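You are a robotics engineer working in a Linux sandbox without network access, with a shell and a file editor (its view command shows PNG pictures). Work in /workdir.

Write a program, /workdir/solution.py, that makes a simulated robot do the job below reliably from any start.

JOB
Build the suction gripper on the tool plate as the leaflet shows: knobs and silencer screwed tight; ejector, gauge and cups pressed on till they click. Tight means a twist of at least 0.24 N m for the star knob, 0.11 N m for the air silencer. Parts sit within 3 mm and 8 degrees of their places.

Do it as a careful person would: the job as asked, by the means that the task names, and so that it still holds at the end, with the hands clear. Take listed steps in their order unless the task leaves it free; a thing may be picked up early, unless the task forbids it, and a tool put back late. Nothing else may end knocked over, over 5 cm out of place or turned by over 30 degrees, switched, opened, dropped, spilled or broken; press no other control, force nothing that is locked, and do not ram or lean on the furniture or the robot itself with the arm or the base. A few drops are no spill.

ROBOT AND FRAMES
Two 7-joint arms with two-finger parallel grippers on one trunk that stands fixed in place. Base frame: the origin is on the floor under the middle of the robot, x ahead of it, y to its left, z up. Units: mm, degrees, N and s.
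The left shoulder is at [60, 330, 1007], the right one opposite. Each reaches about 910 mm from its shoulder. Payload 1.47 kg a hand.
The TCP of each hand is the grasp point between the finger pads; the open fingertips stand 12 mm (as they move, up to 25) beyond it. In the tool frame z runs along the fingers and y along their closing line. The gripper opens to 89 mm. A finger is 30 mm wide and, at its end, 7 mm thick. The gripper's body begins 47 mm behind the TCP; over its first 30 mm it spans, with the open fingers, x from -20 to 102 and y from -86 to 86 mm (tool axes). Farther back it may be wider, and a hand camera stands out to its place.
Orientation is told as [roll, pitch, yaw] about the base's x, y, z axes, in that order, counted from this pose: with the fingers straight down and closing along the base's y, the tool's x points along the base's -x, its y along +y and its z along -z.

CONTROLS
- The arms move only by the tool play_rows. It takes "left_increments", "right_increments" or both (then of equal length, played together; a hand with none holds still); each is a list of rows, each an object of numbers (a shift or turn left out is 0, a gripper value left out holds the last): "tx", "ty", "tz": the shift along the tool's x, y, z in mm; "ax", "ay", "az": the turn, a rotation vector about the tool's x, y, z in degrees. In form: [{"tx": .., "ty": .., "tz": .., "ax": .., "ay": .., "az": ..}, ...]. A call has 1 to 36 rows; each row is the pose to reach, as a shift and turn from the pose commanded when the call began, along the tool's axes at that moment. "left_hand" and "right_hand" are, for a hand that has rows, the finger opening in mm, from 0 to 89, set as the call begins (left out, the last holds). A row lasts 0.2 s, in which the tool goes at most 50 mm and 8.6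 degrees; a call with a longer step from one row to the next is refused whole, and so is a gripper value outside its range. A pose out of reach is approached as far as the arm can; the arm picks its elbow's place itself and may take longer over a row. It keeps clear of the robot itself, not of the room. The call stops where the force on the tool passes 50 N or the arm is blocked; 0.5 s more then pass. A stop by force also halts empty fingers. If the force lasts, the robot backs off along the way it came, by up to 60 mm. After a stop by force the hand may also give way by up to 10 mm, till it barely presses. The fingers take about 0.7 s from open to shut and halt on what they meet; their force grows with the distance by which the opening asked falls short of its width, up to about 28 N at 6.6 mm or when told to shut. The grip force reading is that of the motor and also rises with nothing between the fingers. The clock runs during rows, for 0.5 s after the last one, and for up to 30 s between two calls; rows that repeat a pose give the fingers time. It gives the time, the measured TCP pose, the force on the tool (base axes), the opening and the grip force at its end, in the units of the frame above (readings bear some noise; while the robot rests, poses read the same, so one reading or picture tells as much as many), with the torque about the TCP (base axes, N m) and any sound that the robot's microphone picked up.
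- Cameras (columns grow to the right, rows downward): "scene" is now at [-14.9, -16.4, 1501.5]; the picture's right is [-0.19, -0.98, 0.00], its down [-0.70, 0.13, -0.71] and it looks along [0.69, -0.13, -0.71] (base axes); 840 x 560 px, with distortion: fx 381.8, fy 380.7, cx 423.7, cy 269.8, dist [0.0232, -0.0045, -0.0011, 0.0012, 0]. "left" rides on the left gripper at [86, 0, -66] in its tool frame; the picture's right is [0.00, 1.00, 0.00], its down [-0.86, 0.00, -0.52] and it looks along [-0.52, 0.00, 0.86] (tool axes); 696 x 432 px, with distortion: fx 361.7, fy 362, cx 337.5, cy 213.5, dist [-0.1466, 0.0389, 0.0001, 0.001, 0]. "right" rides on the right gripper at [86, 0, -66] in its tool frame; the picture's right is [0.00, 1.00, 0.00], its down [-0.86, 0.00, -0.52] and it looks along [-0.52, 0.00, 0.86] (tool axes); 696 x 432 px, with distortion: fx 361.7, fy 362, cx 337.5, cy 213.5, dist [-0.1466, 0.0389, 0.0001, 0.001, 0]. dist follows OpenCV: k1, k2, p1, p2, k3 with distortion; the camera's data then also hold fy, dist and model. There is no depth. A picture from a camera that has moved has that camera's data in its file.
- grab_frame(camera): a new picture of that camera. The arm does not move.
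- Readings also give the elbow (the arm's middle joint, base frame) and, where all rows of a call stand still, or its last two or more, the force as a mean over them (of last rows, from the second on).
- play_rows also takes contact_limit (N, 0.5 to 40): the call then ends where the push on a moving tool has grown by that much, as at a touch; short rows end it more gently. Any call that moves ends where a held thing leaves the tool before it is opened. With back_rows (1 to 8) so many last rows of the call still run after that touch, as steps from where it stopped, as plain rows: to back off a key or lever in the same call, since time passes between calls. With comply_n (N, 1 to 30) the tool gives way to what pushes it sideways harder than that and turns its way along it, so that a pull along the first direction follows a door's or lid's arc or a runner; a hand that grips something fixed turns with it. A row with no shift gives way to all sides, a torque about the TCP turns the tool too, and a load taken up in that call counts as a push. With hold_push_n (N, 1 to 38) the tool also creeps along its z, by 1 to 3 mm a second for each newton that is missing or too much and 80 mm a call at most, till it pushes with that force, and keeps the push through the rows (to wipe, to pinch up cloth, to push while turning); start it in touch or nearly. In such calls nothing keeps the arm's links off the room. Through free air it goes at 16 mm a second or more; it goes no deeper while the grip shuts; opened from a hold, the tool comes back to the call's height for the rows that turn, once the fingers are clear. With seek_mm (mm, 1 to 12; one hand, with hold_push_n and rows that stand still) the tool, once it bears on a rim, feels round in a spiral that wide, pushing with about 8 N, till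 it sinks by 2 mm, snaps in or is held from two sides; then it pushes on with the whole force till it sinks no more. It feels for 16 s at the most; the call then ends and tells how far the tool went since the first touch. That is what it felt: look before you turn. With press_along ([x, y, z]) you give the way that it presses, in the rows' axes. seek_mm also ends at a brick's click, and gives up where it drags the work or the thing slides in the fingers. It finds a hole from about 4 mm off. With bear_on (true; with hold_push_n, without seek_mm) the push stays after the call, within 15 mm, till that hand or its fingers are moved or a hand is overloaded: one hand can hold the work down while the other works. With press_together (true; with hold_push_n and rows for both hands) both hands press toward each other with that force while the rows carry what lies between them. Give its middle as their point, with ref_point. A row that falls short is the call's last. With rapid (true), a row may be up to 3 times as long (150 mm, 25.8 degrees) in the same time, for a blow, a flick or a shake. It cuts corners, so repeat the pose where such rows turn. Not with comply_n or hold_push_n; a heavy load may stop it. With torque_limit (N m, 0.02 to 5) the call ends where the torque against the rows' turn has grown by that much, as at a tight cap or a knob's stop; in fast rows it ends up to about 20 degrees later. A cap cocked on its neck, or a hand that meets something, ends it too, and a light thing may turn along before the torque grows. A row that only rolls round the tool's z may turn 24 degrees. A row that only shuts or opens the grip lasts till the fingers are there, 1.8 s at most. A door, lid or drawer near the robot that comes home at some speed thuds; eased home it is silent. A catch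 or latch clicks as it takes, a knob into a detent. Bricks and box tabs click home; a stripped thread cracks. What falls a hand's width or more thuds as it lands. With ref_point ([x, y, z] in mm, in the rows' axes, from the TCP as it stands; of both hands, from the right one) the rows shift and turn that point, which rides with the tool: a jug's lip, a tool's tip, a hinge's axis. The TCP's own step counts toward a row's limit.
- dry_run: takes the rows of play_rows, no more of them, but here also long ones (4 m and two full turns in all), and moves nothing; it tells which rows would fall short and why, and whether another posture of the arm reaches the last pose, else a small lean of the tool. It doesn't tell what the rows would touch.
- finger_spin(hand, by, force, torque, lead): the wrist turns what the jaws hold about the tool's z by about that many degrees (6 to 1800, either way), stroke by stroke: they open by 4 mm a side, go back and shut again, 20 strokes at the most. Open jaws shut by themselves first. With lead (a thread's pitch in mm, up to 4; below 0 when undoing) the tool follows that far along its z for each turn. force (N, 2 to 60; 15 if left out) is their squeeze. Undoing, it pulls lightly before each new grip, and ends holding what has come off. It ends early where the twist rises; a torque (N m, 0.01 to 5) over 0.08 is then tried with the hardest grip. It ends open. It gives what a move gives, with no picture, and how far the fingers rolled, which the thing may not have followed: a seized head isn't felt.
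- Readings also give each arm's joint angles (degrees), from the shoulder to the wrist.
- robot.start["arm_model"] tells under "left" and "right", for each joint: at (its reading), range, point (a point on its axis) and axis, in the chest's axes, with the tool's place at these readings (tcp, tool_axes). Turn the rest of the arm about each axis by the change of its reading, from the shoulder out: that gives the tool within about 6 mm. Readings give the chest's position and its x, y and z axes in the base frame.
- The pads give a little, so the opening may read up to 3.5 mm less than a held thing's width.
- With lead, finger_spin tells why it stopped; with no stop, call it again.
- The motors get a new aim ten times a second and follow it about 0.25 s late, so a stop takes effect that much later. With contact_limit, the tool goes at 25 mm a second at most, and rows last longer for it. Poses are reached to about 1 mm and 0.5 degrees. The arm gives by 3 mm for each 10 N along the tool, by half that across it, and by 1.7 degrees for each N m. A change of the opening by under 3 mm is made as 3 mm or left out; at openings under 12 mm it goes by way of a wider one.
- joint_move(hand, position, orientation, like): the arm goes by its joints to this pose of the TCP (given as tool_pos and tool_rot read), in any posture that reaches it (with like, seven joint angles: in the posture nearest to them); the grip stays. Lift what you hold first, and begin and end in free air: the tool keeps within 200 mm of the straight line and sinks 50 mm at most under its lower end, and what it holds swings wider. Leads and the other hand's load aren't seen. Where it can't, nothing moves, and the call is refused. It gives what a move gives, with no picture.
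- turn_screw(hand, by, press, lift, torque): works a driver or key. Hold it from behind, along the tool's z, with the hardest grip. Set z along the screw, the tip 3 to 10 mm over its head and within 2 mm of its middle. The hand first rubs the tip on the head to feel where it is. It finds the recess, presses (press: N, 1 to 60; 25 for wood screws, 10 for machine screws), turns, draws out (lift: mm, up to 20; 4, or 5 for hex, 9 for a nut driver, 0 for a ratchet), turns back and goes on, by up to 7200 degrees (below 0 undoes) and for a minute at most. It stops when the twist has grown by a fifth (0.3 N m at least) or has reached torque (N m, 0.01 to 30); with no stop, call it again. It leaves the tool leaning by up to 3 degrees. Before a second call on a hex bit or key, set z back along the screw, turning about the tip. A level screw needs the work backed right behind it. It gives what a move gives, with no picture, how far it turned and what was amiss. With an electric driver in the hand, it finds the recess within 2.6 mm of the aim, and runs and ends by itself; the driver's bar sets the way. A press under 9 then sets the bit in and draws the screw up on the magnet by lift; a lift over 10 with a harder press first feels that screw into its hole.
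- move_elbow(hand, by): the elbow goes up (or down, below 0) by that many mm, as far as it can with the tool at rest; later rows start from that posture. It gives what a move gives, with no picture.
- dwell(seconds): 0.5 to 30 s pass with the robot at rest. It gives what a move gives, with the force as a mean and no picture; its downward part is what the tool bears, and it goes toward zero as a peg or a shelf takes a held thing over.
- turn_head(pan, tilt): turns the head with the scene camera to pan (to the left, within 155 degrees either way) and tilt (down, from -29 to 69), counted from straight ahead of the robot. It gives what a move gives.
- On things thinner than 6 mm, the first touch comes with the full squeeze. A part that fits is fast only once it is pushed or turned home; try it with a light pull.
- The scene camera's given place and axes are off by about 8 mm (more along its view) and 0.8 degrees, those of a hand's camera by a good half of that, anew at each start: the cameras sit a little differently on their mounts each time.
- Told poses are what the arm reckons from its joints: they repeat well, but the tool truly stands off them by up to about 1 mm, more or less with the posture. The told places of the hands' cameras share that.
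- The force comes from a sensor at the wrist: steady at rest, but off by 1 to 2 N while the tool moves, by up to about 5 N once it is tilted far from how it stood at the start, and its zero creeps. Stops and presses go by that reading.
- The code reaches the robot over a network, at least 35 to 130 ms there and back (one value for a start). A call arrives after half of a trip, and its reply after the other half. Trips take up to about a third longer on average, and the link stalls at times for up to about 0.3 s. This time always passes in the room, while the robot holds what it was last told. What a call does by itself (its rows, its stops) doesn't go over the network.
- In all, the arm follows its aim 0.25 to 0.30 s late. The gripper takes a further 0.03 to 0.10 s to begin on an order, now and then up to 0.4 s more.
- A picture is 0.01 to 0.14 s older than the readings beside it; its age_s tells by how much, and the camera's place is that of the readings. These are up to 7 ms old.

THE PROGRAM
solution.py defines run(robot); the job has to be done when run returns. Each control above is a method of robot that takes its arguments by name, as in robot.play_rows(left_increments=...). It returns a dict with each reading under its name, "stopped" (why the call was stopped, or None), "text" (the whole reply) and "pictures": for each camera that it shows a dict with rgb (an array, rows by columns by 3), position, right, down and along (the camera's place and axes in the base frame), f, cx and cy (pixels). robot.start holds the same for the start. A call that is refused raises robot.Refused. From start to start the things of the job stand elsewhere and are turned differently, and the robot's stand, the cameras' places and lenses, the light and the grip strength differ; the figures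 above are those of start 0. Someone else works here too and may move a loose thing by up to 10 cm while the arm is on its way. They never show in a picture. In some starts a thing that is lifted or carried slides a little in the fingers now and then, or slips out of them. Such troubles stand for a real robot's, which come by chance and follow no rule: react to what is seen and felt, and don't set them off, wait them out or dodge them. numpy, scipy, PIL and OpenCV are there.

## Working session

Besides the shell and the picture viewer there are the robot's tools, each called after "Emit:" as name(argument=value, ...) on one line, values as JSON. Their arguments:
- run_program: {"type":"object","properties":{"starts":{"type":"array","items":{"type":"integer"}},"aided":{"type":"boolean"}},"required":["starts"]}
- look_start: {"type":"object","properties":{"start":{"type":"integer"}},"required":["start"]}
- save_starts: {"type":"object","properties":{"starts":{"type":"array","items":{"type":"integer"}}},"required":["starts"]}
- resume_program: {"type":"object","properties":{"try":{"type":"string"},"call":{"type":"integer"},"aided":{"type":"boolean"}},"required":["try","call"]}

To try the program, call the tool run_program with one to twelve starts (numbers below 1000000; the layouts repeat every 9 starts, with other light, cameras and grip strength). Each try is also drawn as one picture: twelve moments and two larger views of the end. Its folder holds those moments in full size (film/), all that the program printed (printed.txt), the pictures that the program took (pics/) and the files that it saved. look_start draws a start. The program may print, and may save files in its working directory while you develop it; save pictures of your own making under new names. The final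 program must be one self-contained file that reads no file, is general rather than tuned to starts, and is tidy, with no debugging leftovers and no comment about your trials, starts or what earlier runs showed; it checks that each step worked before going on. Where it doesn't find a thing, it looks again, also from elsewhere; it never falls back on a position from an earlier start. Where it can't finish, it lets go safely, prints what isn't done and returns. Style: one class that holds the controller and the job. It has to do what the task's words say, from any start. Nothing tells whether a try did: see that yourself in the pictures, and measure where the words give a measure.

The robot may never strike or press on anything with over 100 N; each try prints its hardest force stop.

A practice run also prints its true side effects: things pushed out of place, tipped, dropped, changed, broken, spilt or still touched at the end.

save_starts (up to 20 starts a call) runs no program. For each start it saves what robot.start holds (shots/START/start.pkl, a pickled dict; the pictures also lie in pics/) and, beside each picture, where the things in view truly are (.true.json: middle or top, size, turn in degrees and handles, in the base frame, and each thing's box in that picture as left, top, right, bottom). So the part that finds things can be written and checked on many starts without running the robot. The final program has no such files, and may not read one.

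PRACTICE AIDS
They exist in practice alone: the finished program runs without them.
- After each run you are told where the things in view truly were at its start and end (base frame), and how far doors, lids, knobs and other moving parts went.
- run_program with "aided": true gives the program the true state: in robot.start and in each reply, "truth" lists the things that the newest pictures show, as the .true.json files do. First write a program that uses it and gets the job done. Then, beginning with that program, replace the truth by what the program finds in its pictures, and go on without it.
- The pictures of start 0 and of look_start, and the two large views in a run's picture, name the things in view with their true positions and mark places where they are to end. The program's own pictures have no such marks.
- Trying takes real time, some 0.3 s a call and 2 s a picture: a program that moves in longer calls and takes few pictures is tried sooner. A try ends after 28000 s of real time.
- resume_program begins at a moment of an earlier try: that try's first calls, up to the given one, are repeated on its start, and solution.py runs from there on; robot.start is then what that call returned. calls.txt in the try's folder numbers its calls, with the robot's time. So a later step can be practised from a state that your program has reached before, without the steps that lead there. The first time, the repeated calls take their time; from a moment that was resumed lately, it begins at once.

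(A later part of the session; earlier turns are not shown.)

Emit:
run_program(starts=[119,120,121,122,123,124,125,126,127,128,129,130])

```text
start 119: the program ran to its end; ended at 2046 s after 1392 calls; force stops 0; side effects: none; picture: runs/050_start119/film.png
truly, at the start (base frame, mm): cup arm middle [671.0, 156.0, 778.0], turned 14.0 degrees; guide bush middle [527.0, -222.0, 748.0], turned 58.0 degrees; coil spring middle [693.0, -228.0, 753.0], turned 82.0 degrees; guide bush middle [694.0, -169.0, 748.0], turned 74.0 degrees; coil spring middle [623.0, -261.0, 753.0], turned 111.0 degrees; cup arm middle [666.0, 237.0, 778.0], turned 2.0 degrees; guide bush middle [571.0, -281.0, 748.0], turned 111.0 degrees; coil spring middle [522.0, -304.0, 753.0], turned 69.0 degrees; guide bush middle [578.0, -388.0, 748.0], turned 58.0 degrees; coil spring middle [753.0, -376.0, 753.0], turned 102.0 degrees; star knob middle [626.0, 320.0, 751.0], turned 74.0 degrees; suction cup middle [591.0, -127.0, 760.0], turned 127.0 degrees; suction cup middle [730.0, -290.0, 760.0], turned 100.0 degrees; star knob middle [542.0, 355.0, 751.0], turned 79.0 degrees; suction cup middle [780.0, -210.0, 760.0], turned 112.0 degrees; suction cup middle [824.0, -325.0, 760.0], turned 72.0 degrees
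truly, at the end (base frame, mm): cup arm middle [780.0, -19.0, 823.0], turned -90.0 degrees; guide bush middle [780.0, 78.0, 814.0], turned 77.0 degrees; coil spring middle [781.0, 78.0, 835.0], turned 102.0 degrees; guide bush middle [640.0, -117.0, 814.0], turned 35.0 degrees; coil spring middle [640.0, -117.0, 835.0], turned 111.0 degrees; cup arm middle [640.0, -20.0, 823.0], turned -90.0 degrees; guide bush middle [640.0, 77.0, 814.0], turned 143.0 degrees; coil spring middle [781.0, -117.0, 835.0], turned 89.0 degrees; guide bush middle [781.0, -117.0, 814.0], turned 89.0 degrees; coil spring middle [640.0, 78.0, 835.0], turned 133.0 degrees; star knob middle [640.0, -20.0, 812.0], turned 50.0 degrees; suction cup middle [640.0, -117.0, 868.0], turned 133.0 degrees; suction cup middle [780.0, -116.0, 868.0], turned 120.0 degrees; star knob middle [780.0, -20.0, 812.0], turned 53.0 degrees; suction cup middle [641.0, 77.0, 868.0], turned 93.0 degrees; suction cup middle [780.0, 78.0, 868.0], turned 103.0 degrees
The suction gripper is built.

start 120: the program ran to its end; ended at 1738 s after 1046 calls; force stops 0; side effects: none; picture: runs/050_start120/film.png
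truly, at the start (base frame, mm): cup arm middle [702.0, 125.0, 778.0], turned 12.0 degrees; guide bush middle [535.0, -188.0, 748.0], turned 98.0 degrees; coil spring middle [676.0, -184.0, 753.0], turned 75.0 degrees; guide bush middle [588.0, -189.0, 748.0], turned 64.0 degrees; coil spring middle [532.0, -236.0, 753.0], turned 113.0 degrees; cup arm middle [736.0, 249.0, 778.0], turned 9.0 degrees; guide bush middle [513.0, -282.0, 748.0], turned 71.0 degrees; coil spring middle [564.0, -301.0, 753.0], turned 117.0 degrees; guide bush middle [678.0, -453.0, 748.0], turned 68.0 degrees; coil spring middle [519.0, -382.0, 753.0], turned 54.0 degrees; star knob middle [544.0, 235.0, 751.0], turned 56.0 degrees; suction cup middle [735.0, -236.0, 760.0], turned 92.0 degrees; suction cup middle [704.0, -334.0, 760.0], turned 87.0 degrees; star knob middle [564.0, 421.0, 751.0], turned 114.0 degrees; suction cup middle [738.0, -155.0, 760.0], turned 64.0 degrees; suction cup middle [787.0, -345.0, 760.0], turned 97.0 degrees
truly, at the end (base frame, mm): cup arm middle [780.0, -20.0, 823.0], turned -90.0 degrees; guide bush middle [641.0, -117.0, 814.0], turned 108.0 degrees; coil spring middle [641.0, -116.0, 835.0], turned 29.0 degrees; guide bush middle [640.0, 78.0, 814.0], turned 94.0 degrees; coil spring middle [780.0, 78.0, 835.0], turned 123.0 degrees; cup arm middle [640.0, -20.0, 823.0], turned -90.0 degrees; guide bush middle [780.0, -117.0, 814.0], turned 82.0 degrees; coil spring middle [780.0, -116.0, 835.0], turned 126.0 degrees; guide bush middle [780.0, 78.0, 814.0], turned 108.0 degrees; coil spring middle [640.0, 78.0, 835.0], turned 95.0 degrees; star knob middle [640.0, -20.0, 812.0], turned 47.0 degrees; suction cup middle [640.0, -117.0, 868.0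], turned 102.0 degrees; suction cup middle [780.0, 77.0, 868.0], turned 117.0 degrees; star knob middle [780.0, -20.0, 812.0], turned 79.0 degrees; suction cup middle [639.0, 77.0, 868.0], turned 124.0 degrees; suction cup middle [780.0, -117.0, 868.0], turned 118.0 degrees
Trouble: a part slipped out of the fingers.
The suction gripper is built.

start 121: the program ran to its end; ended at 1749 s after 1017 calls; force stops 0; side effects: none; picture: runs/050_start121/film.png
truly, at the start (base frame, mm): cup arm middle [732.0, 144.0, 778.0], turned -4.0 degrees; guide bush middle [625.0, -95.0, 748.0], turned 120.0 degrees; coil spring middle [621.0, -211.0, 753.0], turned 121.0 degrees; guide bush middle [593.0, -146.0, 748.0], turned 100.0 degrees; coil spring middle [555.0, -143.0, 753.0], turned 67.0 degrees; cup arm middle [828.0, 246.0, 778.0], turned 5.0 degrees; guide bush middle [512.0, -328.0, 748.0], turned 95.0 degrees; coil spring middle [648.0, -318.0, 753.0], turned 74.0 degrees; guide bush middle [597.0, -285.0, 748.0], turned 106.0 degrees; coil spring middle [599.0, -352.0, 753.0], turned 65.0 degrees; star knob middle [594.0, 269.0, 751.0], turned 121.0 degrees; suction cup middle [698.0, -154.0, 760.0], turned 94.0 degrees; suction cup middle [697.0, -255.0, 760.0], turned 80.0 degrees; star knob middle [521.0, 332.0, 751.0], turned 87.0 degrees; suction cup middle [786.0, -200.0, 760.0], turned 91.0 degrees; suction cup middle [740.0, -358.0, 760.0], turned 77.0 degrees
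truly, at the end (base frame, mm): cup arm middle [780.0, -19.0, 823.0], turned -90.0 degrees; guide bush middle [781.0, -116.0, 814.0], turned 100.0 degrees; coil spring middle [640.0, 77.0, 835.0], turned 130.0 degrees; guide bush middle [640.0, -117.0, 814.0], turned 120.0 degrees; coil spring middle [780.0, 78.0, 835.0], turned 74.0 degrees; cup arm middle [640.0, -20.0, 823.0], turned -90.0 degrees; guide bush middle [780.0, 78.0, 814.0], turned 124.0 degrees; coil spring middle [781.0, -117.0, 835.0], turned 96.0 degrees; guide bush middle [640.0, 78.0, 814.0], turned 145.0 degrees; coil spring middle [640.0, -116.0, 835.0], turned 84.0 degrees; star knob middle [780.0, -20.0, 812.0], turned 115.0 degrees; suction cup middle [640.0, 77.0, 868.0], turned 14.0 degrees; suction cup middle [640.0, -117.0, 868.0], turned -171.0 degrees; star knob middle [640.0, -20.0, 812.0], turned 47.0 degrees; suction cup middle [780.0, -116.0, 868.0], turned 61.0 degrees; suction cup middle [780.0, 78.0, 868.0], turned 108.0 degrees
Trouble: a part slipped out of the fingers.
The suction gripper is built.

start 122: the program ran to its end; ended at 1547 s after 919 calls; force stops 0; side effects: none; picture: runs/050_start122/film.png
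truly, at the start (base frame, mm): cup arm middle [674.0, 141.0, 778.0], turned 17.0 degrees; guide bush middle [585.0, -191.0, 748.0], turned 103.0 degrees; coil spring middle [563.0, -114.0, 753.0], turned 82.0 degrees; guide bush middle [573.0, -273.0, 748.0], turned 56.0 degrees; coil spring middle [743.0, -263.0, 753.0], turned 54.0 degrees; cup arm middle [681.0, 245.0, 778.0], turned -4.0 degrees; guide bush middle [530.0, -284.0, 748.0], turned 58.0 degrees; coil spring middle [629.0, -267.0, 753.0], turned 100.0 degrees; guide bush middle [571.0, -378.0, 748.0], turned 96.0 degrees; coil spring middle [631.0, -429.0, 753.0], turned 93.0 degrees; star knob middle [544.0, 335.0, 751.0], turned 95.0 degrees; suction cup middle [712.0, -161.0, 760.0], turned 108.0 degrees; suction cup middle [690.0, -347.0, 760.0], turned 93.0 degrees; star knob middle [576.0, 396.0, 751.0], turned 74.0 degrees; suction cup middle [817.0, -121.0, 760.0], turned 107.0 degrees; suction cup middle [765.0, -359.0, 760.0], turned 61.0 degrees
truly, at the end (base frame, mm): cup arm middle [780.0, -20.0, 823.0], turned -90.0 degrees; guide bush middle [641.0, -117.0, 814.0], turned 113.0 degrees; coil spring middle [781.0, -116.0, 835.0], turned 82.0 degrees; guide bush middle [780.0, 77.0, 814.0], turned 75.0 degrees; coil spring middle [641.0, -117.0, 835.0], turned 64.0 degrees; cup arm middle [640.0, -20.0, 823.0], turned -90.0 degrees; guide bush middle [781.0, -117.0, 814.0], turned 69.0 degrees; coil spring middle [640.0, 77.0, 835.0], turned 110.0 degrees; guide bush middle [640.0, 77.0, 814.0], turned 145.0 degrees; coil spring middle [780.0, 78.0, 835.0], turned 134.0 degrees; star knob middle [780.0, -20.0, 812.0], turned 80.0 degrees; suction cup middle [640.0, -117.0,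 868.0], turned 69.0 degrees; suction cup middle [780.0, 77.0, 868.0], turned 123.0 degrees; star knob middle [640.0, -20.0, 812.0], turned 47.0 degrees; suction cup middle [781.0, -117.0, 868.0], turned 97.0 degrees; suction cup middle [640.0, 77.0, 868.0], turned 101.0 degrees
The suction gripper is built.

start 123: the program ran to its end; ended at 1558 s after 927 calls; force stops 0; side effects: none; picture: runs/050_start123/film.png
truly, at the start (base frame, mm): cup arm middle [638.0, 132.0, 778.0], turned -10.0 degrees; guide bush middle [599.0, -76.0, 748.0], turned 63.0 degrees; coil spring middle [531.0, -65.0, 753.0], turned 50.0 degrees; guide bush middle [653.0, -142.0, 748.0], turned 79.0 degrees; coil spring middle [549.0, -166.0, 753.0], turned 88.0 degrees; cup arm middle [731.0, 219.0, 778.0], turned 1.0 degrees; guide bush middle [584.0, -204.0, 748.0], turned 116.0 degrees; coil spring middle [702.0, -203.0, 753.0], turned 84.0 degrees; guide bush middle [539.0, -372.0, 748.0], turned 72.0 degrees; coil spring middle [555.0, -278.0, 753.0], turned 118.0 degrees; star knob middle [533.0, 296.0, 751.0], turned 118.0 degrees; suction cup middle [715.0, -147.0, 760.0], turned 103.0 degrees; suction cup middle [701.0, -258.0, 760.0], turned 90.0 degrees; star knob middle [716.0, 285.0, 751.0], turned 77.0 degrees; suction cup middle [804.0, -239.0, 760.0], turned 107.0 degrees; suction cup middle [743.0, -343.0, 760.0], turned 70.0 degrees
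truly, at the end (base frame, mm): cup arm middle [780.0, -20.0, 823.0], turned -90.0 degrees; guide bush middle [640.0, 77.0, 814.0], turned 93.0 degrees; coil spring middle [781.0, 77.0, 835.0], turned 40.0 degrees; guide bush middle [640.0, -117.0, 814.0], turned 0.0 degrees; coil spring middle [781.0, -117.0, 835.0], turned 88.0 degrees; cup arm middle [640.0, -20.0, 823.0], turned -90.0 degrees; guide bush middle [780.0, -116.0, 814.0], turned 106.0 degrees; coil spring middle [641.0, -117.0, 835.0], turned 115.0 degrees; guide bush middle [780.0, 77.0, 814.0], turned 112.0 degrees; coil spring middle [640.0, 78.0, 835.0], turned 138.0 degrees; star knob middle [640.0, -20.0, 812.0], turned 103.0 degrees; suction cup middle [780.0, 77.0, 868.0], turned 52.0 degrees; suction cup middle [640.0, 77.0, 868.0], turned 110.0 degrees; star knob middle [780.0, -20.0, 812.0], turned 51.0 degrees; suction cup middle [780.0, -117.0, 868.0], turned 118.0 degrees; suction cup middle [640.0, -117.0, 868.0], turned 91.0 degrees
The suction gripper is built.

start 124: the program ran to its end; ended at 1579 s after 945 calls; force stops 0; side effects: none; picture: runs/050_start124/film.png
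truly, at the start (base frame, mm): cup arm middle [719.0, 122.0, 778.0], turned 18.0 degrees; guide bush middle [638.0, -168.0, 748.0], turned 74.0 degrees; coil spring middle [725.0, -136.0, 753.0], turned 92.0 degrees; guide bush middle [570.0, -157.0, 748.0], turned 74.0 degrees; coil spring middle [602.0, -255.0, 753.0], turned 76.0 degrees; cup arm middle [696.0, 241.0, 778.0], turned 2.0 degrees; guide bush middle [525.0, -281.0, 748.0], turned 100.0 degrees; coil spring middle [575.0, -205.0, 753.0], turned 118.0 degrees; guide bush middle [561.0, -352.0, 748.0], turned 80.0 degrees; coil spring middle [568.0, -310.0, 753.0], turned 59.0 degrees; star knob middle [598.0, 329.0, 751.0], turned 74.0 degrees; suction cup middle [705.0, -203.0, 760.0], turned 91.0 degrees; suction cup middle [687.0, -273.0, 760.0], turned 80.0 degrees; star knob middle [584.0, 390.0, 751.0], turned 106.0 degrees; suction cup middle [773.0, -221.0, 760.0], turned 92.0 degrees; suction cup middle [701.0, -368.0, 760.0], turned 116.0 degrees
truly, at the end (base frame, mm): cup arm middle [780.0, -20.0, 823.0], turned -90.0 degrees; guide bush middle [640.0, -117.0, 814.0], turned 36.0 degrees; coil spring middle [640.0, -117.0, 835.0], turned 52.0 degrees; guide bush middle [781.0, -116.0, 814.0], turned 71.0 degrees; coil spring middle [781.0, 77.0, 835.0], turned 97.0 degrees; cup arm middle [640.0, -20.0, 823.0], turned -90.0 degrees; guide bush middle [780.0, 77.0, 814.0], turned 110.0 degrees; coil spring middle [640.0, 77.0, 835.0], turned 137.0 degrees; guide bush middle [640.0, 77.0, 814.0], turned 110.0 degrees; coil spring middle [781.0, -117.0, 835.0], turned 79.0 degrees; star knob middle [640.0, -20.0, 812.0], turned 45.0 degrees; suction cup middle [641.0, -117.0, 868.0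], turned 91.0 degrees; suction cup middle [640.0, 77.0, 868.0], turned 120.0 degrees; star knob middle [780.0, -20.0, 812.0], turned 77.0 degrees; suction cup middle [780.0, 77.0, 868.0], turned 111.0 degrees; suction cup middle [780.0, -117.0, 868.0], turned 137.0 degrees
Trouble: the bush did not slide home.
The suction gripper is built.

start 125: the program ran to its end; ended at 1207 s after 644 calls; force stops 0; side effects: none; picture: runs/050_start125/film.png
truly, at the start (base frame, mm): cup arm middle [686.0, 136.0, 778.0], turned 16.0 degrees; guide bush middle [543.0, -136.0, 748.0], turned 80.0 degrees; coil spring middle [643.0, -145.0, 753.0], turned 80.0 degrees; guide bush middle [558.0, -273.0, 748.0], turned 108.0 degrees; coil spring middle [522.0, -223.0, 753.0], turned 57.0 degrees; cup arm middle [701.0, 243.0, 778.0], turned 2.0 degrees; guide bush middle [520.0, -269.0, 748.0], turned 82.0 degrees; coil spring middle [648.0, -326.0, 753.0], turned 86.0 degrees; guide bush middle [686.0, -364.0, 748.0], turned 101.0 degrees; coil spring middle [564.0, -337.0, 753.0], turned 75.0 degrees; star knob middle [525.0, 259.0, 751.0], turned 69.0 degrees; suction cup middle [744.0, -144.0, 760.0], turned 82.0 degrees; suction cup middle [584.0, -196.0, 760.0], turned 78.0 degrees; star knob middle [580.0, 396.0, 751.0], turned 84.0 degrees; suction cup middle [690.0, -251.0, 760.0], turned 108.0 degrees; suction cup middle [785.0, -309.0, 760.0], turned 56.0 degrees
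truly, at the end (base frame, mm): cup arm middle [780.0, -19.0, 823.0], turned -90.0 degrees; guide bush middle [543.0, -136.0, 748.0], turned 80.0 degrees; coil spring middle [643.0, -145.0, 753.0], turned 80.0 degrees; guide bush middle [558.0, -273.0, 748.0], turned 108.0 degrees; coil spring middle [522.0, -223.0, 753.0], turned 57.0 degrees; cup arm middle [640.0, -20.0, 823.0], turned -90.0 degrees; guide bush middle [520.0, -269.0, 748.0], turned 82.0 degrees; coil spring middle [648.0, -326.0, 753.0], turned 86.0 degrees; guide bush middle [686.0, -364.0, 748.0], turned 101.0 degrees; coil spring middle [564.0, -337.0, 753.0], turned 75.0 degrees; star knob middle [640.0, -20.0, 812.0], turned 50.0 degrees; suction cup middle [541.0, -449.0, 760.0], turned 52.0 degrees; suction cup middle [584.0, -196.0, 760.0], turned 78.0 degrees; star knob middle [780.0, -20.0, 812.0], turned 53.0 degrees; suction cup middle [690.0, -251.0, 760.0], turned 108.0 degrees; suction cup middle [785.0, -309.0, 760.0], turned 56.0 degrees
Stopped: no gauge was found that could be picked up. Not put on: 1 x gauge, 4 x bush, 4 x spring, 4 x cup

start 126: the program ran to its end; ended at 1577 s after 891 calls; force stops 0; side effects: none; picture: runs/050_start126/film.png
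truly, at the start (base frame, mm): cup arm middle [673.0, 124.0, 778.0], turned 30.0 degrees; guide bush middle [611.0, -167.0, 748.0], turned 86.0 degrees; coil spring middle [611.0, -103.0, 753.0], turned 106.0 degrees; guide bush middle [550.0, -178.0, 748.0], turned 103.0 degrees; coil spring middle [530.0, -226.0, 753.0], turned 95.0 degrees; cup arm middle [750.0, 246.0, 778.0], turned -3.0 degrees; guide bush middle [530.0, -300.0, 748.0], turned 67.0 degrees; coil spring middle [656.0, -265.0, 753.0], turned 64.0 degrees; guide bush middle [550.0, -356.0, 748.0], turned 119.0 degrees; coil spring middle [749.0, -297.0, 753.0], turned 80.0 degrees; star knob middle [532.0, 306.0, 751.0], turned 61.0 degrees; suction cup middle [739.0, -249.0, 760.0], turned 88.0 degrees; suction cup middle [587.0, -254.0, 760.0], turned 85.0 degrees; star knob middle [544.0, 389.0, 751.0], turned 120.0 degrees; suction cup middle [700.0, -155.0, 760.0], turned 114.0 degrees; suction cup middle [719.0, -365.0, 760.0], turned 117.0 degrees
truly, at the end (base frame, mm): cup arm middle [780.0, -20.0, 823.0], turned -90.0 degrees; guide bush middle [639.0, -117.0, 814.0], turned 55.0 degrees; coil spring middle [639.0, 77.0, 835.0], turned 116.0 degrees; guide bush middle [640.0, 77.0, 814.0], turned 142.0 degrees; coil spring middle [781.0, 78.0, 835.0], turned 125.0 degrees; cup arm middle [640.0, -20.0, 823.0], turned -90.0 degrees; guide bush middle [780.0, -117.0, 814.0], turned 87.0 degrees; coil spring middle [780.0, -117.0, 835.0], turned 84.0 degrees; guide bush middle [780.0, 77.0, 814.0], turned 149.0 degrees; coil spring middle [640.0, -117.0, 835.0], turned 9.0 degrees; star knob middle [640.0, -20.0, 812.0], turned 20.0 degrees; suction cup middle [640.0, 77.0, 868.0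], turned 118.0 degrees; suction cup middle [780.0, 77.0, 868.0], turned 106.0 degrees; star knob middle [780.0, -20.0, 812.0], turned 84.0 degrees; suction cup middle [640.0, -117.0, 868.0], turned 64.0 degrees; suction cup middle [780.0, -117.0, 868.0], turned 138.0 degrees
The suction gripper is built.

start 127: the program ran to its end; ended at 1571 s after 932 calls; force stops 0; side effects: none; picture: runs/050_start127/film.png
truly, at the start (base frame, mm): cup arm middle [674.0, 128.0, 778.0], turned -29.0 degrees; guide bush middle [638.0, -148.0, 748.0], turned 60.0 degrees; coil spring middle [638.0, -204.0, 753.0], turned 57.0 degrees; guide bush middle [525.0, -154.0, 748.0], turned 55.0 degrees; coil spring middle [629.0, -289.0, 753.0], turned 124.0 degrees; cup arm middle [791.0, 247.0, 778.0], turned -3.0 degrees; guide bush middle [555.0, -216.0, 748.0], turned 66.0 degrees; coil spring middle [582.0, -286.0, 753.0], turned 59.0 degrees; guide bush middle [673.0, -405.0, 748.0], turned 111.0 degrees; coil spring middle [649.0, -334.0, 753.0], turned 53.0 degrees; star knob middle [578.0, 243.0, 751.0], turned 89.0 degrees; suction cup middle [717.0, -162.0, 760.0], turned 63.0 degrees; suction cup middle [735.0, -250.0, 760.0], turned 101.0 degrees; star knob middle [568.0, 319.0, 751.0], turned 109.0 degrees; suction cup middle [800.0, -220.0, 760.0], turned 90.0 degrees; suction cup middle [734.0, -355.0, 760.0], turned 100.0 degrees
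truly, at the end (base frame, mm): cup arm middle [780.0, -20.0, 823.0], turned -90.0 degrees; guide bush middle [641.0, -117.0, 814.0], turned 0.0 degrees; coil spring middle [780.0, 78.0, 835.0], turned 77.0 degrees; guide bush middle [780.0, 77.0, 814.0], turned 65.0 degrees; coil spring middle [781.0, -116.0, 835.0], turned 145.0 degrees; cup arm middle [640.0, -20.0, 823.0], turned -90.0 degrees; guide bush middle [781.0, -117.0, 814.0], turned 76.0 degrees; coil spring middle [641.0, -117.0, 835.0], turned 79.0 degrees; guide bush middle [640.0, 77.0, 814.0], turned 124.0 degrees; coil spring middle [640.0, 78.0, 835.0], turned 82.0 degrees; star knob middle [780.0, -20.0, 812.0], turned 78.0 degrees; suction cup middle [640.0, -117.0, 868.0], turned 23.0 degrees; suction cup middle [639.0, 77.0, 868.0], turned 137.0 degrees; star knob middle [640.0, -20.0, 812.0], turned 76.0 degrees; suction cup middle [779.0, 77.0, 868.0], turned 109.0 degrees; suction cup middle [781.0, -117.0, 868.0], turned 121.0 degrees
Trouble: a part slipped out of the fingers.
The suction gripper is built.

start 128: the program ran to its end; ended at 1622 s after 920 calls; force stops 0; side effects: none; picture: runs/050_start128/film.png
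truly, at the start (base frame, mm): cup arm middle [671.0, 156.0, 778.0], turned 14.0 degrees; guide bush middle [527.0, -222.0, 748.0], turned 58.0 degrees; coil spring middle [693.0, -228.0, 753.0], turned 82.0 degrees; guide bush middle [694.0, -169.0, 748.0], turned 74.0 degrees; coil spring middle [623.0, -261.0, 753.0], turned 111.0 degrees; cup arm middle [666.0, 237.0, 778.0], turned 2.0 degrees; guide bush middle [571.0, -281.0, 748.0], turned 111.0 degrees; coil spring middle [522.0, -304.0, 753.0], turned 69.0 degrees; guide bush middle [578.0, -388.0, 748.0], turned 58.0 degrees; coil spring middle [753.0, -376.0, 753.0], turned 102.0 degrees; star knob middle [626.0, 320.0, 751.0], turned 74.0 degrees; suction cup middle [591.0, -127.0, 760.0], turned 127.0 degrees; suction cup middle [730.0, -290.0, 760.0], turned 100.0 degrees; star knob middle [542.0, 355.0, 751.0], turned 79.0 degrees; suction cup middle [780.0, -210.0, 760.0], turned 112.0 degrees; suction cup middle [824.0, -325.0, 760.0], turned 72.0 degrees
truly, at the end (base frame, mm): cup arm middle [780.0, -20.0, 823.0], turned -90.0 degrees; guide bush middle [781.0, 77.0, 814.0], turned 77.0 degrees; coil spring middle [781.0, 77.0, 835.0], turned 102.0 degrees; guide bush middle [641.0, -117.0, 814.0], turned 34.0 degrees; coil spring middle [780.0, -118.0, 835.0], turned 111.0 degrees; cup arm middle [640.0, -20.0, 823.0], turned -90.0 degrees; guide bush middle [640.0, 77.0, 814.0], turned 141.0 degrees; coil spring middle [640.0, 78.0, 835.0], turned 99.0 degrees; guide bush middle [779.0, -117.0, 814.0], turned 89.0 degrees; coil spring middle [641.0, -116.0, 835.0], turned 122.0 degrees; star knob middle [640.0, -20.0, 812.0], turned 46.0 degrees; suction cup middle [640.0, 77.0, 868.0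], turned 158.0 degrees; suction cup middle [779.0, -117.0, 868.0], turned 119.0 degrees; star knob middle [780.0, -20.0, 812.0], turned 52.0 degrees; suction cup middle [641.0, -117.0, 868.0], turned 73.0 degrees; suction cup middle [781.0, 77.0, 868.0], turned 103.0 degrees
The suction gripper is built.

start 129: the program ran to its end; ended at 1758 s after 1018 calls; force stops 0; side effects: none; picture: runs/050_start129/film.png
truly, at the start (base frame, mm): cup arm middle [702.0, 125.0, 778.0], turned 12.0 degrees; guide bush middle [535.0, -188.0, 748.0], turned 98.0 degrees; coil spring middle [676.0, -184.0, 753.0], turned 75.0 degrees; guide bush middle [588.0, -189.0, 748.0], turned 64.0 degrees; coil spring middle [532.0, -236.0, 753.0], turned 113.0 degrees; cup arm middle [736.0, 249.0, 778.0], turned 9.0 degrees; guide bush middle [513.0, -282.0, 748.0], turned 71.0 degrees; coil spring middle [564.0, -301.0, 753.0], turned 117.0 degrees; guide bush middle [678.0, -453.0, 748.0], turned 68.0 degrees; coil spring middle [519.0, -382.0, 753.0], turned 54.0 degrees; star knob middle [544.0, 235.0, 751.0], turned 56.0 degrees; suction cup middle [735.0, -236.0, 760.0], turned 92.0 degrees; suction cup middle [704.0, -334.0, 760.0], turned 87.0 degrees; star knob middle [564.0, 421.0, 751.0], turned 114.0 degrees; suction cup middle [738.0, -155.0, 760.0], turned 64.0 degrees; suction cup middle [787.0, -345.0, 760.0], turned 97.0 degrees
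truly, at the end (base frame, mm): cup arm middle [780.0, -20.0, 823.0], turned -90.0 degrees; guide bush middle [640.0, -117.0, 814.0], turned 109.0 degrees; coil spring middle [640.0, -117.0, 835.0], turned 45.0 degrees; guide bush middle [640.0, 77.0, 814.0], turned 91.0 degrees; coil spring middle [779.0, 78.0, 835.0], turned 133.0 degrees; cup arm middle [640.0, -20.0, 823.0], turned -90.0 degrees; guide bush middle [781.0, -117.0, 814.0], turned 82.0 degrees; coil spring middle [780.0, -116.0, 835.0], turned 128.0 degrees; guide bush middle [779.0, 78.0, 814.0], turned 107.0 degrees; coil spring middle [640.0, 78.0, 835.0], turned 94.0 degrees; star knob middle [640.0, -20.0, 812.0], turned 46.0 degrees; suction cup middle [640.0, 77.0, 868.0], turned 122.0 degrees; suction cup middle [780.0, 77.0, 868.0], turned 114.0 degrees; star knob middle [780.0, -20.0, 812.0], turned 77.0 degrees; suction cup middle [640.0, -117.0, 868.0], turned 98.0 degrees; suction cup middle [780.0, -117.0, 868.0], turned 118.0 degrees
The suction gripper is built.

start 130: the program ran to its end; ended at 1668 s after 943 calls; force stops 0; side effects: none; picture: runs/050_start130/film.png
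truly, at the start (base frame, mm): cup arm middle [732.0, 144.0, 778.0], turned -4.0 degrees; guide bush middle [625.0, -95.0, 748.0], turned 120.0 degrees; coil spring middle [621.0, -211.0, 753.0], turned 121.0 degrees; guide bush middle [593.0, -146.0, 748.0], turned 100.0 degrees; coil spring middle [555.0, -143.0, 753.0], turned 67.0 degrees; cup arm middle [828.0, 246.0, 778.0], turned 5.0 degrees; guide bush middle [512.0, -328.0, 748.0], turned 95.0 degrees; coil spring middle [648.0, -318.0, 753.0], turned 74.0 degrees; guide bush middle [597.0, -285.0, 748.0], turned 106.0 degrees; coil spring middle [599.0, -352.0, 753.0], turned 65.0 degrees; star knob middle [594.0, 269.0, 751.0], turned 121.0 degrees; suction cup middle [698.0, -154.0, 760.0], turned 94.0 degrees; suction cup middle [697.0, -255.0, 760.0], turned 80.0 degrees; star knob middle [521.0, 332.0, 751.0], turned 87.0 degrees; suction cup middle [786.0, -200.0, 760.0], turned 91.0 degrees; suction cup middle [740.0, -358.0, 760.0], turned 77.0 degrees
truly, at the end (base frame, mm): cup arm middle [780.0, -19.0, 823.0], turned -90.0 degrees; guide bush middle [780.0, -117.0, 814.0], turned 71.0 degrees; coil spring middle [640.0, 78.0, 835.0], turned 140.0 degrees; guide bush middle [640.0, -116.0, 814.0], turned 120.0 degrees; coil spring middle [780.0, 78.0, 835.0], turned 77.0 degrees; cup arm middle [640.0, -20.0, 823.0], turned -90.0 degrees; guide bush middle [780.0, 78.0, 814.0], turned 124.0 degrees; coil spring middle [780.0, -116.0, 835.0], turned 95.0 degrees; guide bush middle [639.0, 78.0, 814.0], turned 146.0 degrees; coil spring middle [641.0, -117.0, 835.0], turned 85.0 degrees; star knob middle [780.0, -20.0, 812.0], turned 104.0 degrees; suction cup middle [640.0, -117.0,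 868.0], turned 44.0 degrees; suction cup middle [780.0, -116.0, 868.0], turned 90.0 degrees; star knob middle [640.0, -20.0, 812.0], turned 46.0 degrees; suction cup middle [640.0, 77.0, 868.0], turned 72.0 degrees; suction cup middle [780.0, 78.0, 868.0], turned 107.0 degrees
The suction gripper is built.
```

```bash
cd /workdir; ls; ls runs | tail -20; wc -l src/*; pgrep -af t83; cat dev/mk.sh; cat dev/odd.sh
```

```text
dev
pics
runs
shots
solution.py
src
src_v0
src_v1
src_v2
src_v3
src_v4
src_v5
src_v6
src_v7
start0
048_start114
048_start115
048_start116
048_start117
048_start118
049_start109
049_start111
049_start115
050_start119
050_start120
050_start121
050_start122
050_start123
050_start124
050_start125
050_start126
050_start127
050_start128
050_start129
050_start130
   307 src/a_head.py
   295 src/b_motion.py
   361 src/c_vision.py
   280 src/d_plan.py
   130 src/e_find.py
   188 src/f_carry.py
   275 src/g_join.py
     4 src/z_run.py
  1840 total
cd /workdir; cat src/[a-z]_*.py > /tmp/s.py; python3 dev/lint.py /tmp/s.py
if [ "$1" = clean ]; then cp /tmp/s.py solution.py; else cat src/[a-y]_*.py dev/x_log.py dev/$1.py > solution.py; fi
# unusual lines in the logs of a run
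for d in /workdir/runs/$1_start*; do echo "--- $d"; grep -vE "== cp|STEP| measure #[0-9]+ \[[^F]*$| load #| cal |heard: snap|  pick | lower | press | screw |arm at \(-?70.0 0.0 0.0|SLID calls [24] " $d/log.txt | awk '$2>60 || $1!~/^[0-9]/ || /SWING|!/' | cut -c1-${2:-210}; done
```

```bash
cd /workdir; tail -n 90 runs/050_start125/log.txt | cut -c1-260
```

```text
  26    41 cal right 5 0.17 (710.8 -20.3 784.8 y-0 t0)
  26    41 cal right 5 0.17 (710.8 -20.3 784.8 y-0 t0)
  31    41    route: tried 15 dry 5 strain inf 0.7s [  36   47  -39   69 -121  -50  123] -> None 
  35    51    SWING right [  62   34  -59   83 -134  -48  151] [ -2 -14   0 137   3  26  -5] [600.  -71.1 999.8] [ 560.1 -350.6 1009.9] None by travel
  38    54   notice #11 0.3s +cup[ 691 -252] +cup[ 745 -145] +cup[ 786 -310] +bush[ 687 -364] +spring[ 648 -327] missing {'ejector': 1, 'arm': 2, 'knob': 2, 'silencer': 1, 'gauge': 1, 'bush': 3, 'spring': 3, 'cup': 1}
  41    57   notice #12 0.4s +cup[ 585 -197] +bush[ 521 -270] +bush[ 559 -273] +spring[ 523 -224] +spring[ 564 -338] +spring[ 644 -146] missing {'ejector': 1, 'arm': 2, 'knob': 2, 'silencer': 1, 'gauge': 1, 'bush': 1}
  44    60   notice #13 0.6s +bush[ 545 -137] missing {'ejector': 1, 'arm': 2, 'knob': 2, 'silencer': 1, 'gauge': 1}
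  46    62 cal left 5 0.20 (710.1 -19.8 784.8 y0 t0)
  49    66   notice #14 1.8s +silencer[819 297] +gauge[884 261] +arm[687 136] +arm[701 243] +ejector[674 356] missing {'knob': 2}
  52    70   notice #15 2.0s +knob[524 259] missing {'knob': 1}
  55    75   notice #16 2.2s +knob[581 398] missing {}
  55    75 == cp 0 real 102 cpu 11
  55    75 STEP 0 ejector [0. 0. 0.]
  60    83   SHIFT cup (744.6 -143.6 739.8 y0 t0) right hd 30 tilt 30 room 13.5  #17
  70    96    grasp True gap 37.2
  70    96    set down (540.4 -450.1 739.8 y-30 t0)
  74   105      felt after 21.8 of 32.0 F [ 0.3 -0.3  0.4]
  75   106      felt after 1.2 of 10.0 F [-0.5  0.   1.6]
  78   109    route: tried 2 dry 1 strain 0.3 0.0s [-60  13  47 147  15  -5 -32] -> [-36 -17  27 155  31   8 -23] 
  81   114   notice #19 0.2s +cup[ 541 -449] missing {}
  86   121   pick ejector (673.8 354.6 739.8 y-70 t0) left hd -70 tilt 40 room 31.8  #20
  97   134    load #22 [ 0.2 -0.1  0. ] bias -1.5 sup 0.89/211 gap 28.0 
 100   140    load #23 [-0.1 -0.1  0. ] bias -1.5 sup 0.91/212 gap 28.0 
 100   140    measure #23 [ 0.  -0.2  0. ] 0.0  hd -90
 105   147      lower [ 0.1 -0.2  3.4] F [-0.1  0.6 -1.2] gap 28.0
 112   156    ! ['heard: snap'] [709.8 -13.9 824.7] by push push
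 121   167    press 2/1.1 6/1.0 9/0.9 14/0.8 17/0.7 20/0.6 24/-0.4 rise -0.5
 123   169 == cp 1 real 189 cpu 15
 123   169 STEP 1 arm [70.  0.  0.]
 126   175   pick arm (686.4 136.5 739.8 y16 t0) left hd 16 tilt 25 room 19.6  #24
 137   190    load #26 [ 0.  -0.1  0. ] bias -0.9 sup 0.99/146 gap 30.0 
 140   195    load #27 [-0.1  0.   0. ] bias -0.9 sup 1.00/146 gap 30.0 
 140   195    measure #27 [ 0.1 -0.3  0. ] 0.1  hd -90
 145   204      lower [-0.1 -0.1 -0. ] F [ 0.1  0.2 -2.9] gap 30.0
 150   210    arm at (-70.0 0.0 0.0 y-90 t0) #28 (-69.8 -0.2 0.2 y-90 t0) 0.96
 153   213    measure #29 [-0.3 -0.2  0. ] 0.3  hd -25
 160   222    measure #30 [0.2 0.  0. ] 0.1  hd 25
 168   237      lower [-0.4  0.9 10.4] [0.  0.5 9.9] F [-0.2  0.6 -1.4] gap 8.0
 170   246      lower [-0.8  0.9  0.1] [ 0.3  0.5 -0.3] F [-1.2  0.   2.3] gap 8.0
 170   246      SLID calls 2 rise -0.1
 177   257    arm at (70.0 0.0 0.0 y-90 t0) #31 (70.7 0.1 -0.0 y-90 t0) 0.97
 177   257 == cp 2 real 277 cpu 22
 177   257 STEP 2 arm [-70.   0.   0.]
 180   261   pick arm (700.8 242.6 739.8 y2 t0) left hd 2 tilt 25 room 26.2  #32
 191   275    load #34 [-0.2 -0.1  0. ] bias -1.0 sup 1.00/144 gap 30.0 
 194   280    load #35 [-0.1 -0.   0. ] bias -1.0 sup 1.00/144 gap 30.0 
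 194   280    measure #35 [-0.  -0.6  0. ] 0.1  hd -90
 200   288      lower [-0.   0.1 10.8] F [ 0.3  0.3 -3. ] gap 30.0
 202   297      lower [-0.1  0.2  0.1] F [ 0.1  1.  -3.2] gap 30.0
 202   297      SLID calls 2 rise 0.1
 207   304    arm at (-70.0 0.0 0.0 y-90 t0) #36 (-69.7 -0.2 0.2 y-90 t0) 0.96
 207   304 == cp 3 real 315 cpu 26
 207   304 STEP 3 knob [70.  0. 16.]
 210   308   pick knob (580.2 396.4 739.8 y45 t0) left hd 6 tilt 40 room 49.4  #37
 221   321    load #39 [-0.2 -0.  -0. ] bias -0.7 sup 0.97/114 gap 34.4 
 224   328    load #40 [ 0. -0.  0.] bias -0.7 sup 0.93/114 gap 34.4 
 224   328    measure #40 [-0.1  0.   0. ] 0.1  hd 12
 230   336      lower [-0.3 -0.3  7.6] F [ 0.4 -0.4  0.2] gap 34.4
 336   597    screw 29 -0.01 -0.02 0.01 -0.02 0.00 -0.02 | -0.05 -0.02 0.24 0.40 0.25 0.06 0.45 0.18 0.60 0.39
 338   600 == cp 4 real 542 cpu 29
 338   600 STEP 4 knob [-70.   0.  16.]
 341   605   pick knob (524.3 258.9 739.8 y31 t0) left hd -8 tilt 35 room 91.9  #41
 352   616    load #43 [-0.4  0.1  0. ] bias 0.3 sup 0.81/113 gap 34.4 
 353   616    route: tried 5 dry 1 strain 1.3 0.5s [-24  27  42 151  34 -33 -34] -> [ 86  55 -61  99  40  28  25] L
 356   627    load #44 [ 0.2 -0.   0. ] bias 0.3 sup 0.81/114 gap 34.4 
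 356   627    measure #44 [-0.  -0.2  0. ] -0.0  hd 8
 362   634      lower [-0.9  0.   7.6] F [ 0.3 -0.2  0.1] gap 34.4
 463   888    screw 28 -0.05 0.01 -0.02 -0.03 -0.03 -0.03 | -0.04 -0.07 -0.05 -0.10 0.13 0.28 0.13 0.44 0.47 0.54
 465   891 == cp 5 real 774 cpu 31
 465   891 STEP 5 silencer [  0. -25.  26.]
 468   896   pick silencer (818.7 296.9 739.8 y0 t0) left hd 0 tilt 35 room 18.4  #45
 479   907    load #47 [ 0.4 -0.1  0. ] bias 0.0 sup 0.96/53 gap 24.8 
 482   913    load #48 [0.1 0.1 0. ] bias 0.0 sup 0.72/53 gap 24.8 
 482   913    measure #48 [ 0.2 -0.   0. ] 0.1  hd 9
 485   921      lower [ 0.3 -0.1  4.8] F [0.3 0.  0.6] gap 24.8
 545  1069    screw 14 -0.04 -0.08 -0.04 -0.06 -0.05 -0.05 | -0.06 -0.11 -0.09 0.07 0.08 0.08 0.14 0.35 0.19 0.31
 547  1072 == cp 6 real 899 cpu 32
 547  1072 STEP 6 gauge [ 0. 29. 26.]
 550  1076   pick gauge (884.5 260.5 739.8 y-110 t0) left hd 0 tilt 45 room 101.3  #49
 562  1091    grasp False gap 43.6
 563  1092   PICK FAILED None 43.6
 567  1096   notice #51 0.1s -gauge[884 260] missing {'gauge': 1}
 609  1143    route: tried 8 dry 1 strain 2.0 1.0s [ -43   44   49  103   38   36 -107] -> [112  42 -65 145  37 -18  26] 
 612  1151    route: tried 2 dry 1 strain 1.5 0.2s [112  42 -63 144  40 -19  24] -> [  21   38  -22   93   94   42 -110] 
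 629  1176    route: tried 20 dry 1 strain 2.2 0.5s [ 56 -37 -67 139 -52  32  24] -> [ 117  -38 -115   99  -48   36   20] 
 632  1180    route: tried 25 dry 1 strain 2.1 1.9s [ 116  -39 -113   99  -50   37   21] -> [121 -87 -97 102 -51  37 -48] 
 635  1186    route: tried 25 dry 1 strain 4.4 3.3s [121 -87 -97 103 -51  36 -48] -> [ 148  -57  -94  136 -123   81  115] 
 638  1196    route: tried 5 dry 1 strain 2.6 0.5s [ 148  -56  -94  136 -122   81  116] -> [ 133  -76 -108   94  -69   17   -8] 
Stopped: no gauge was found that could be picked up. Not put on: 1 x gauge, 4 x bush, 4 x spring, 4 x cup
 644  1207 END real 1025 cpu 51
```

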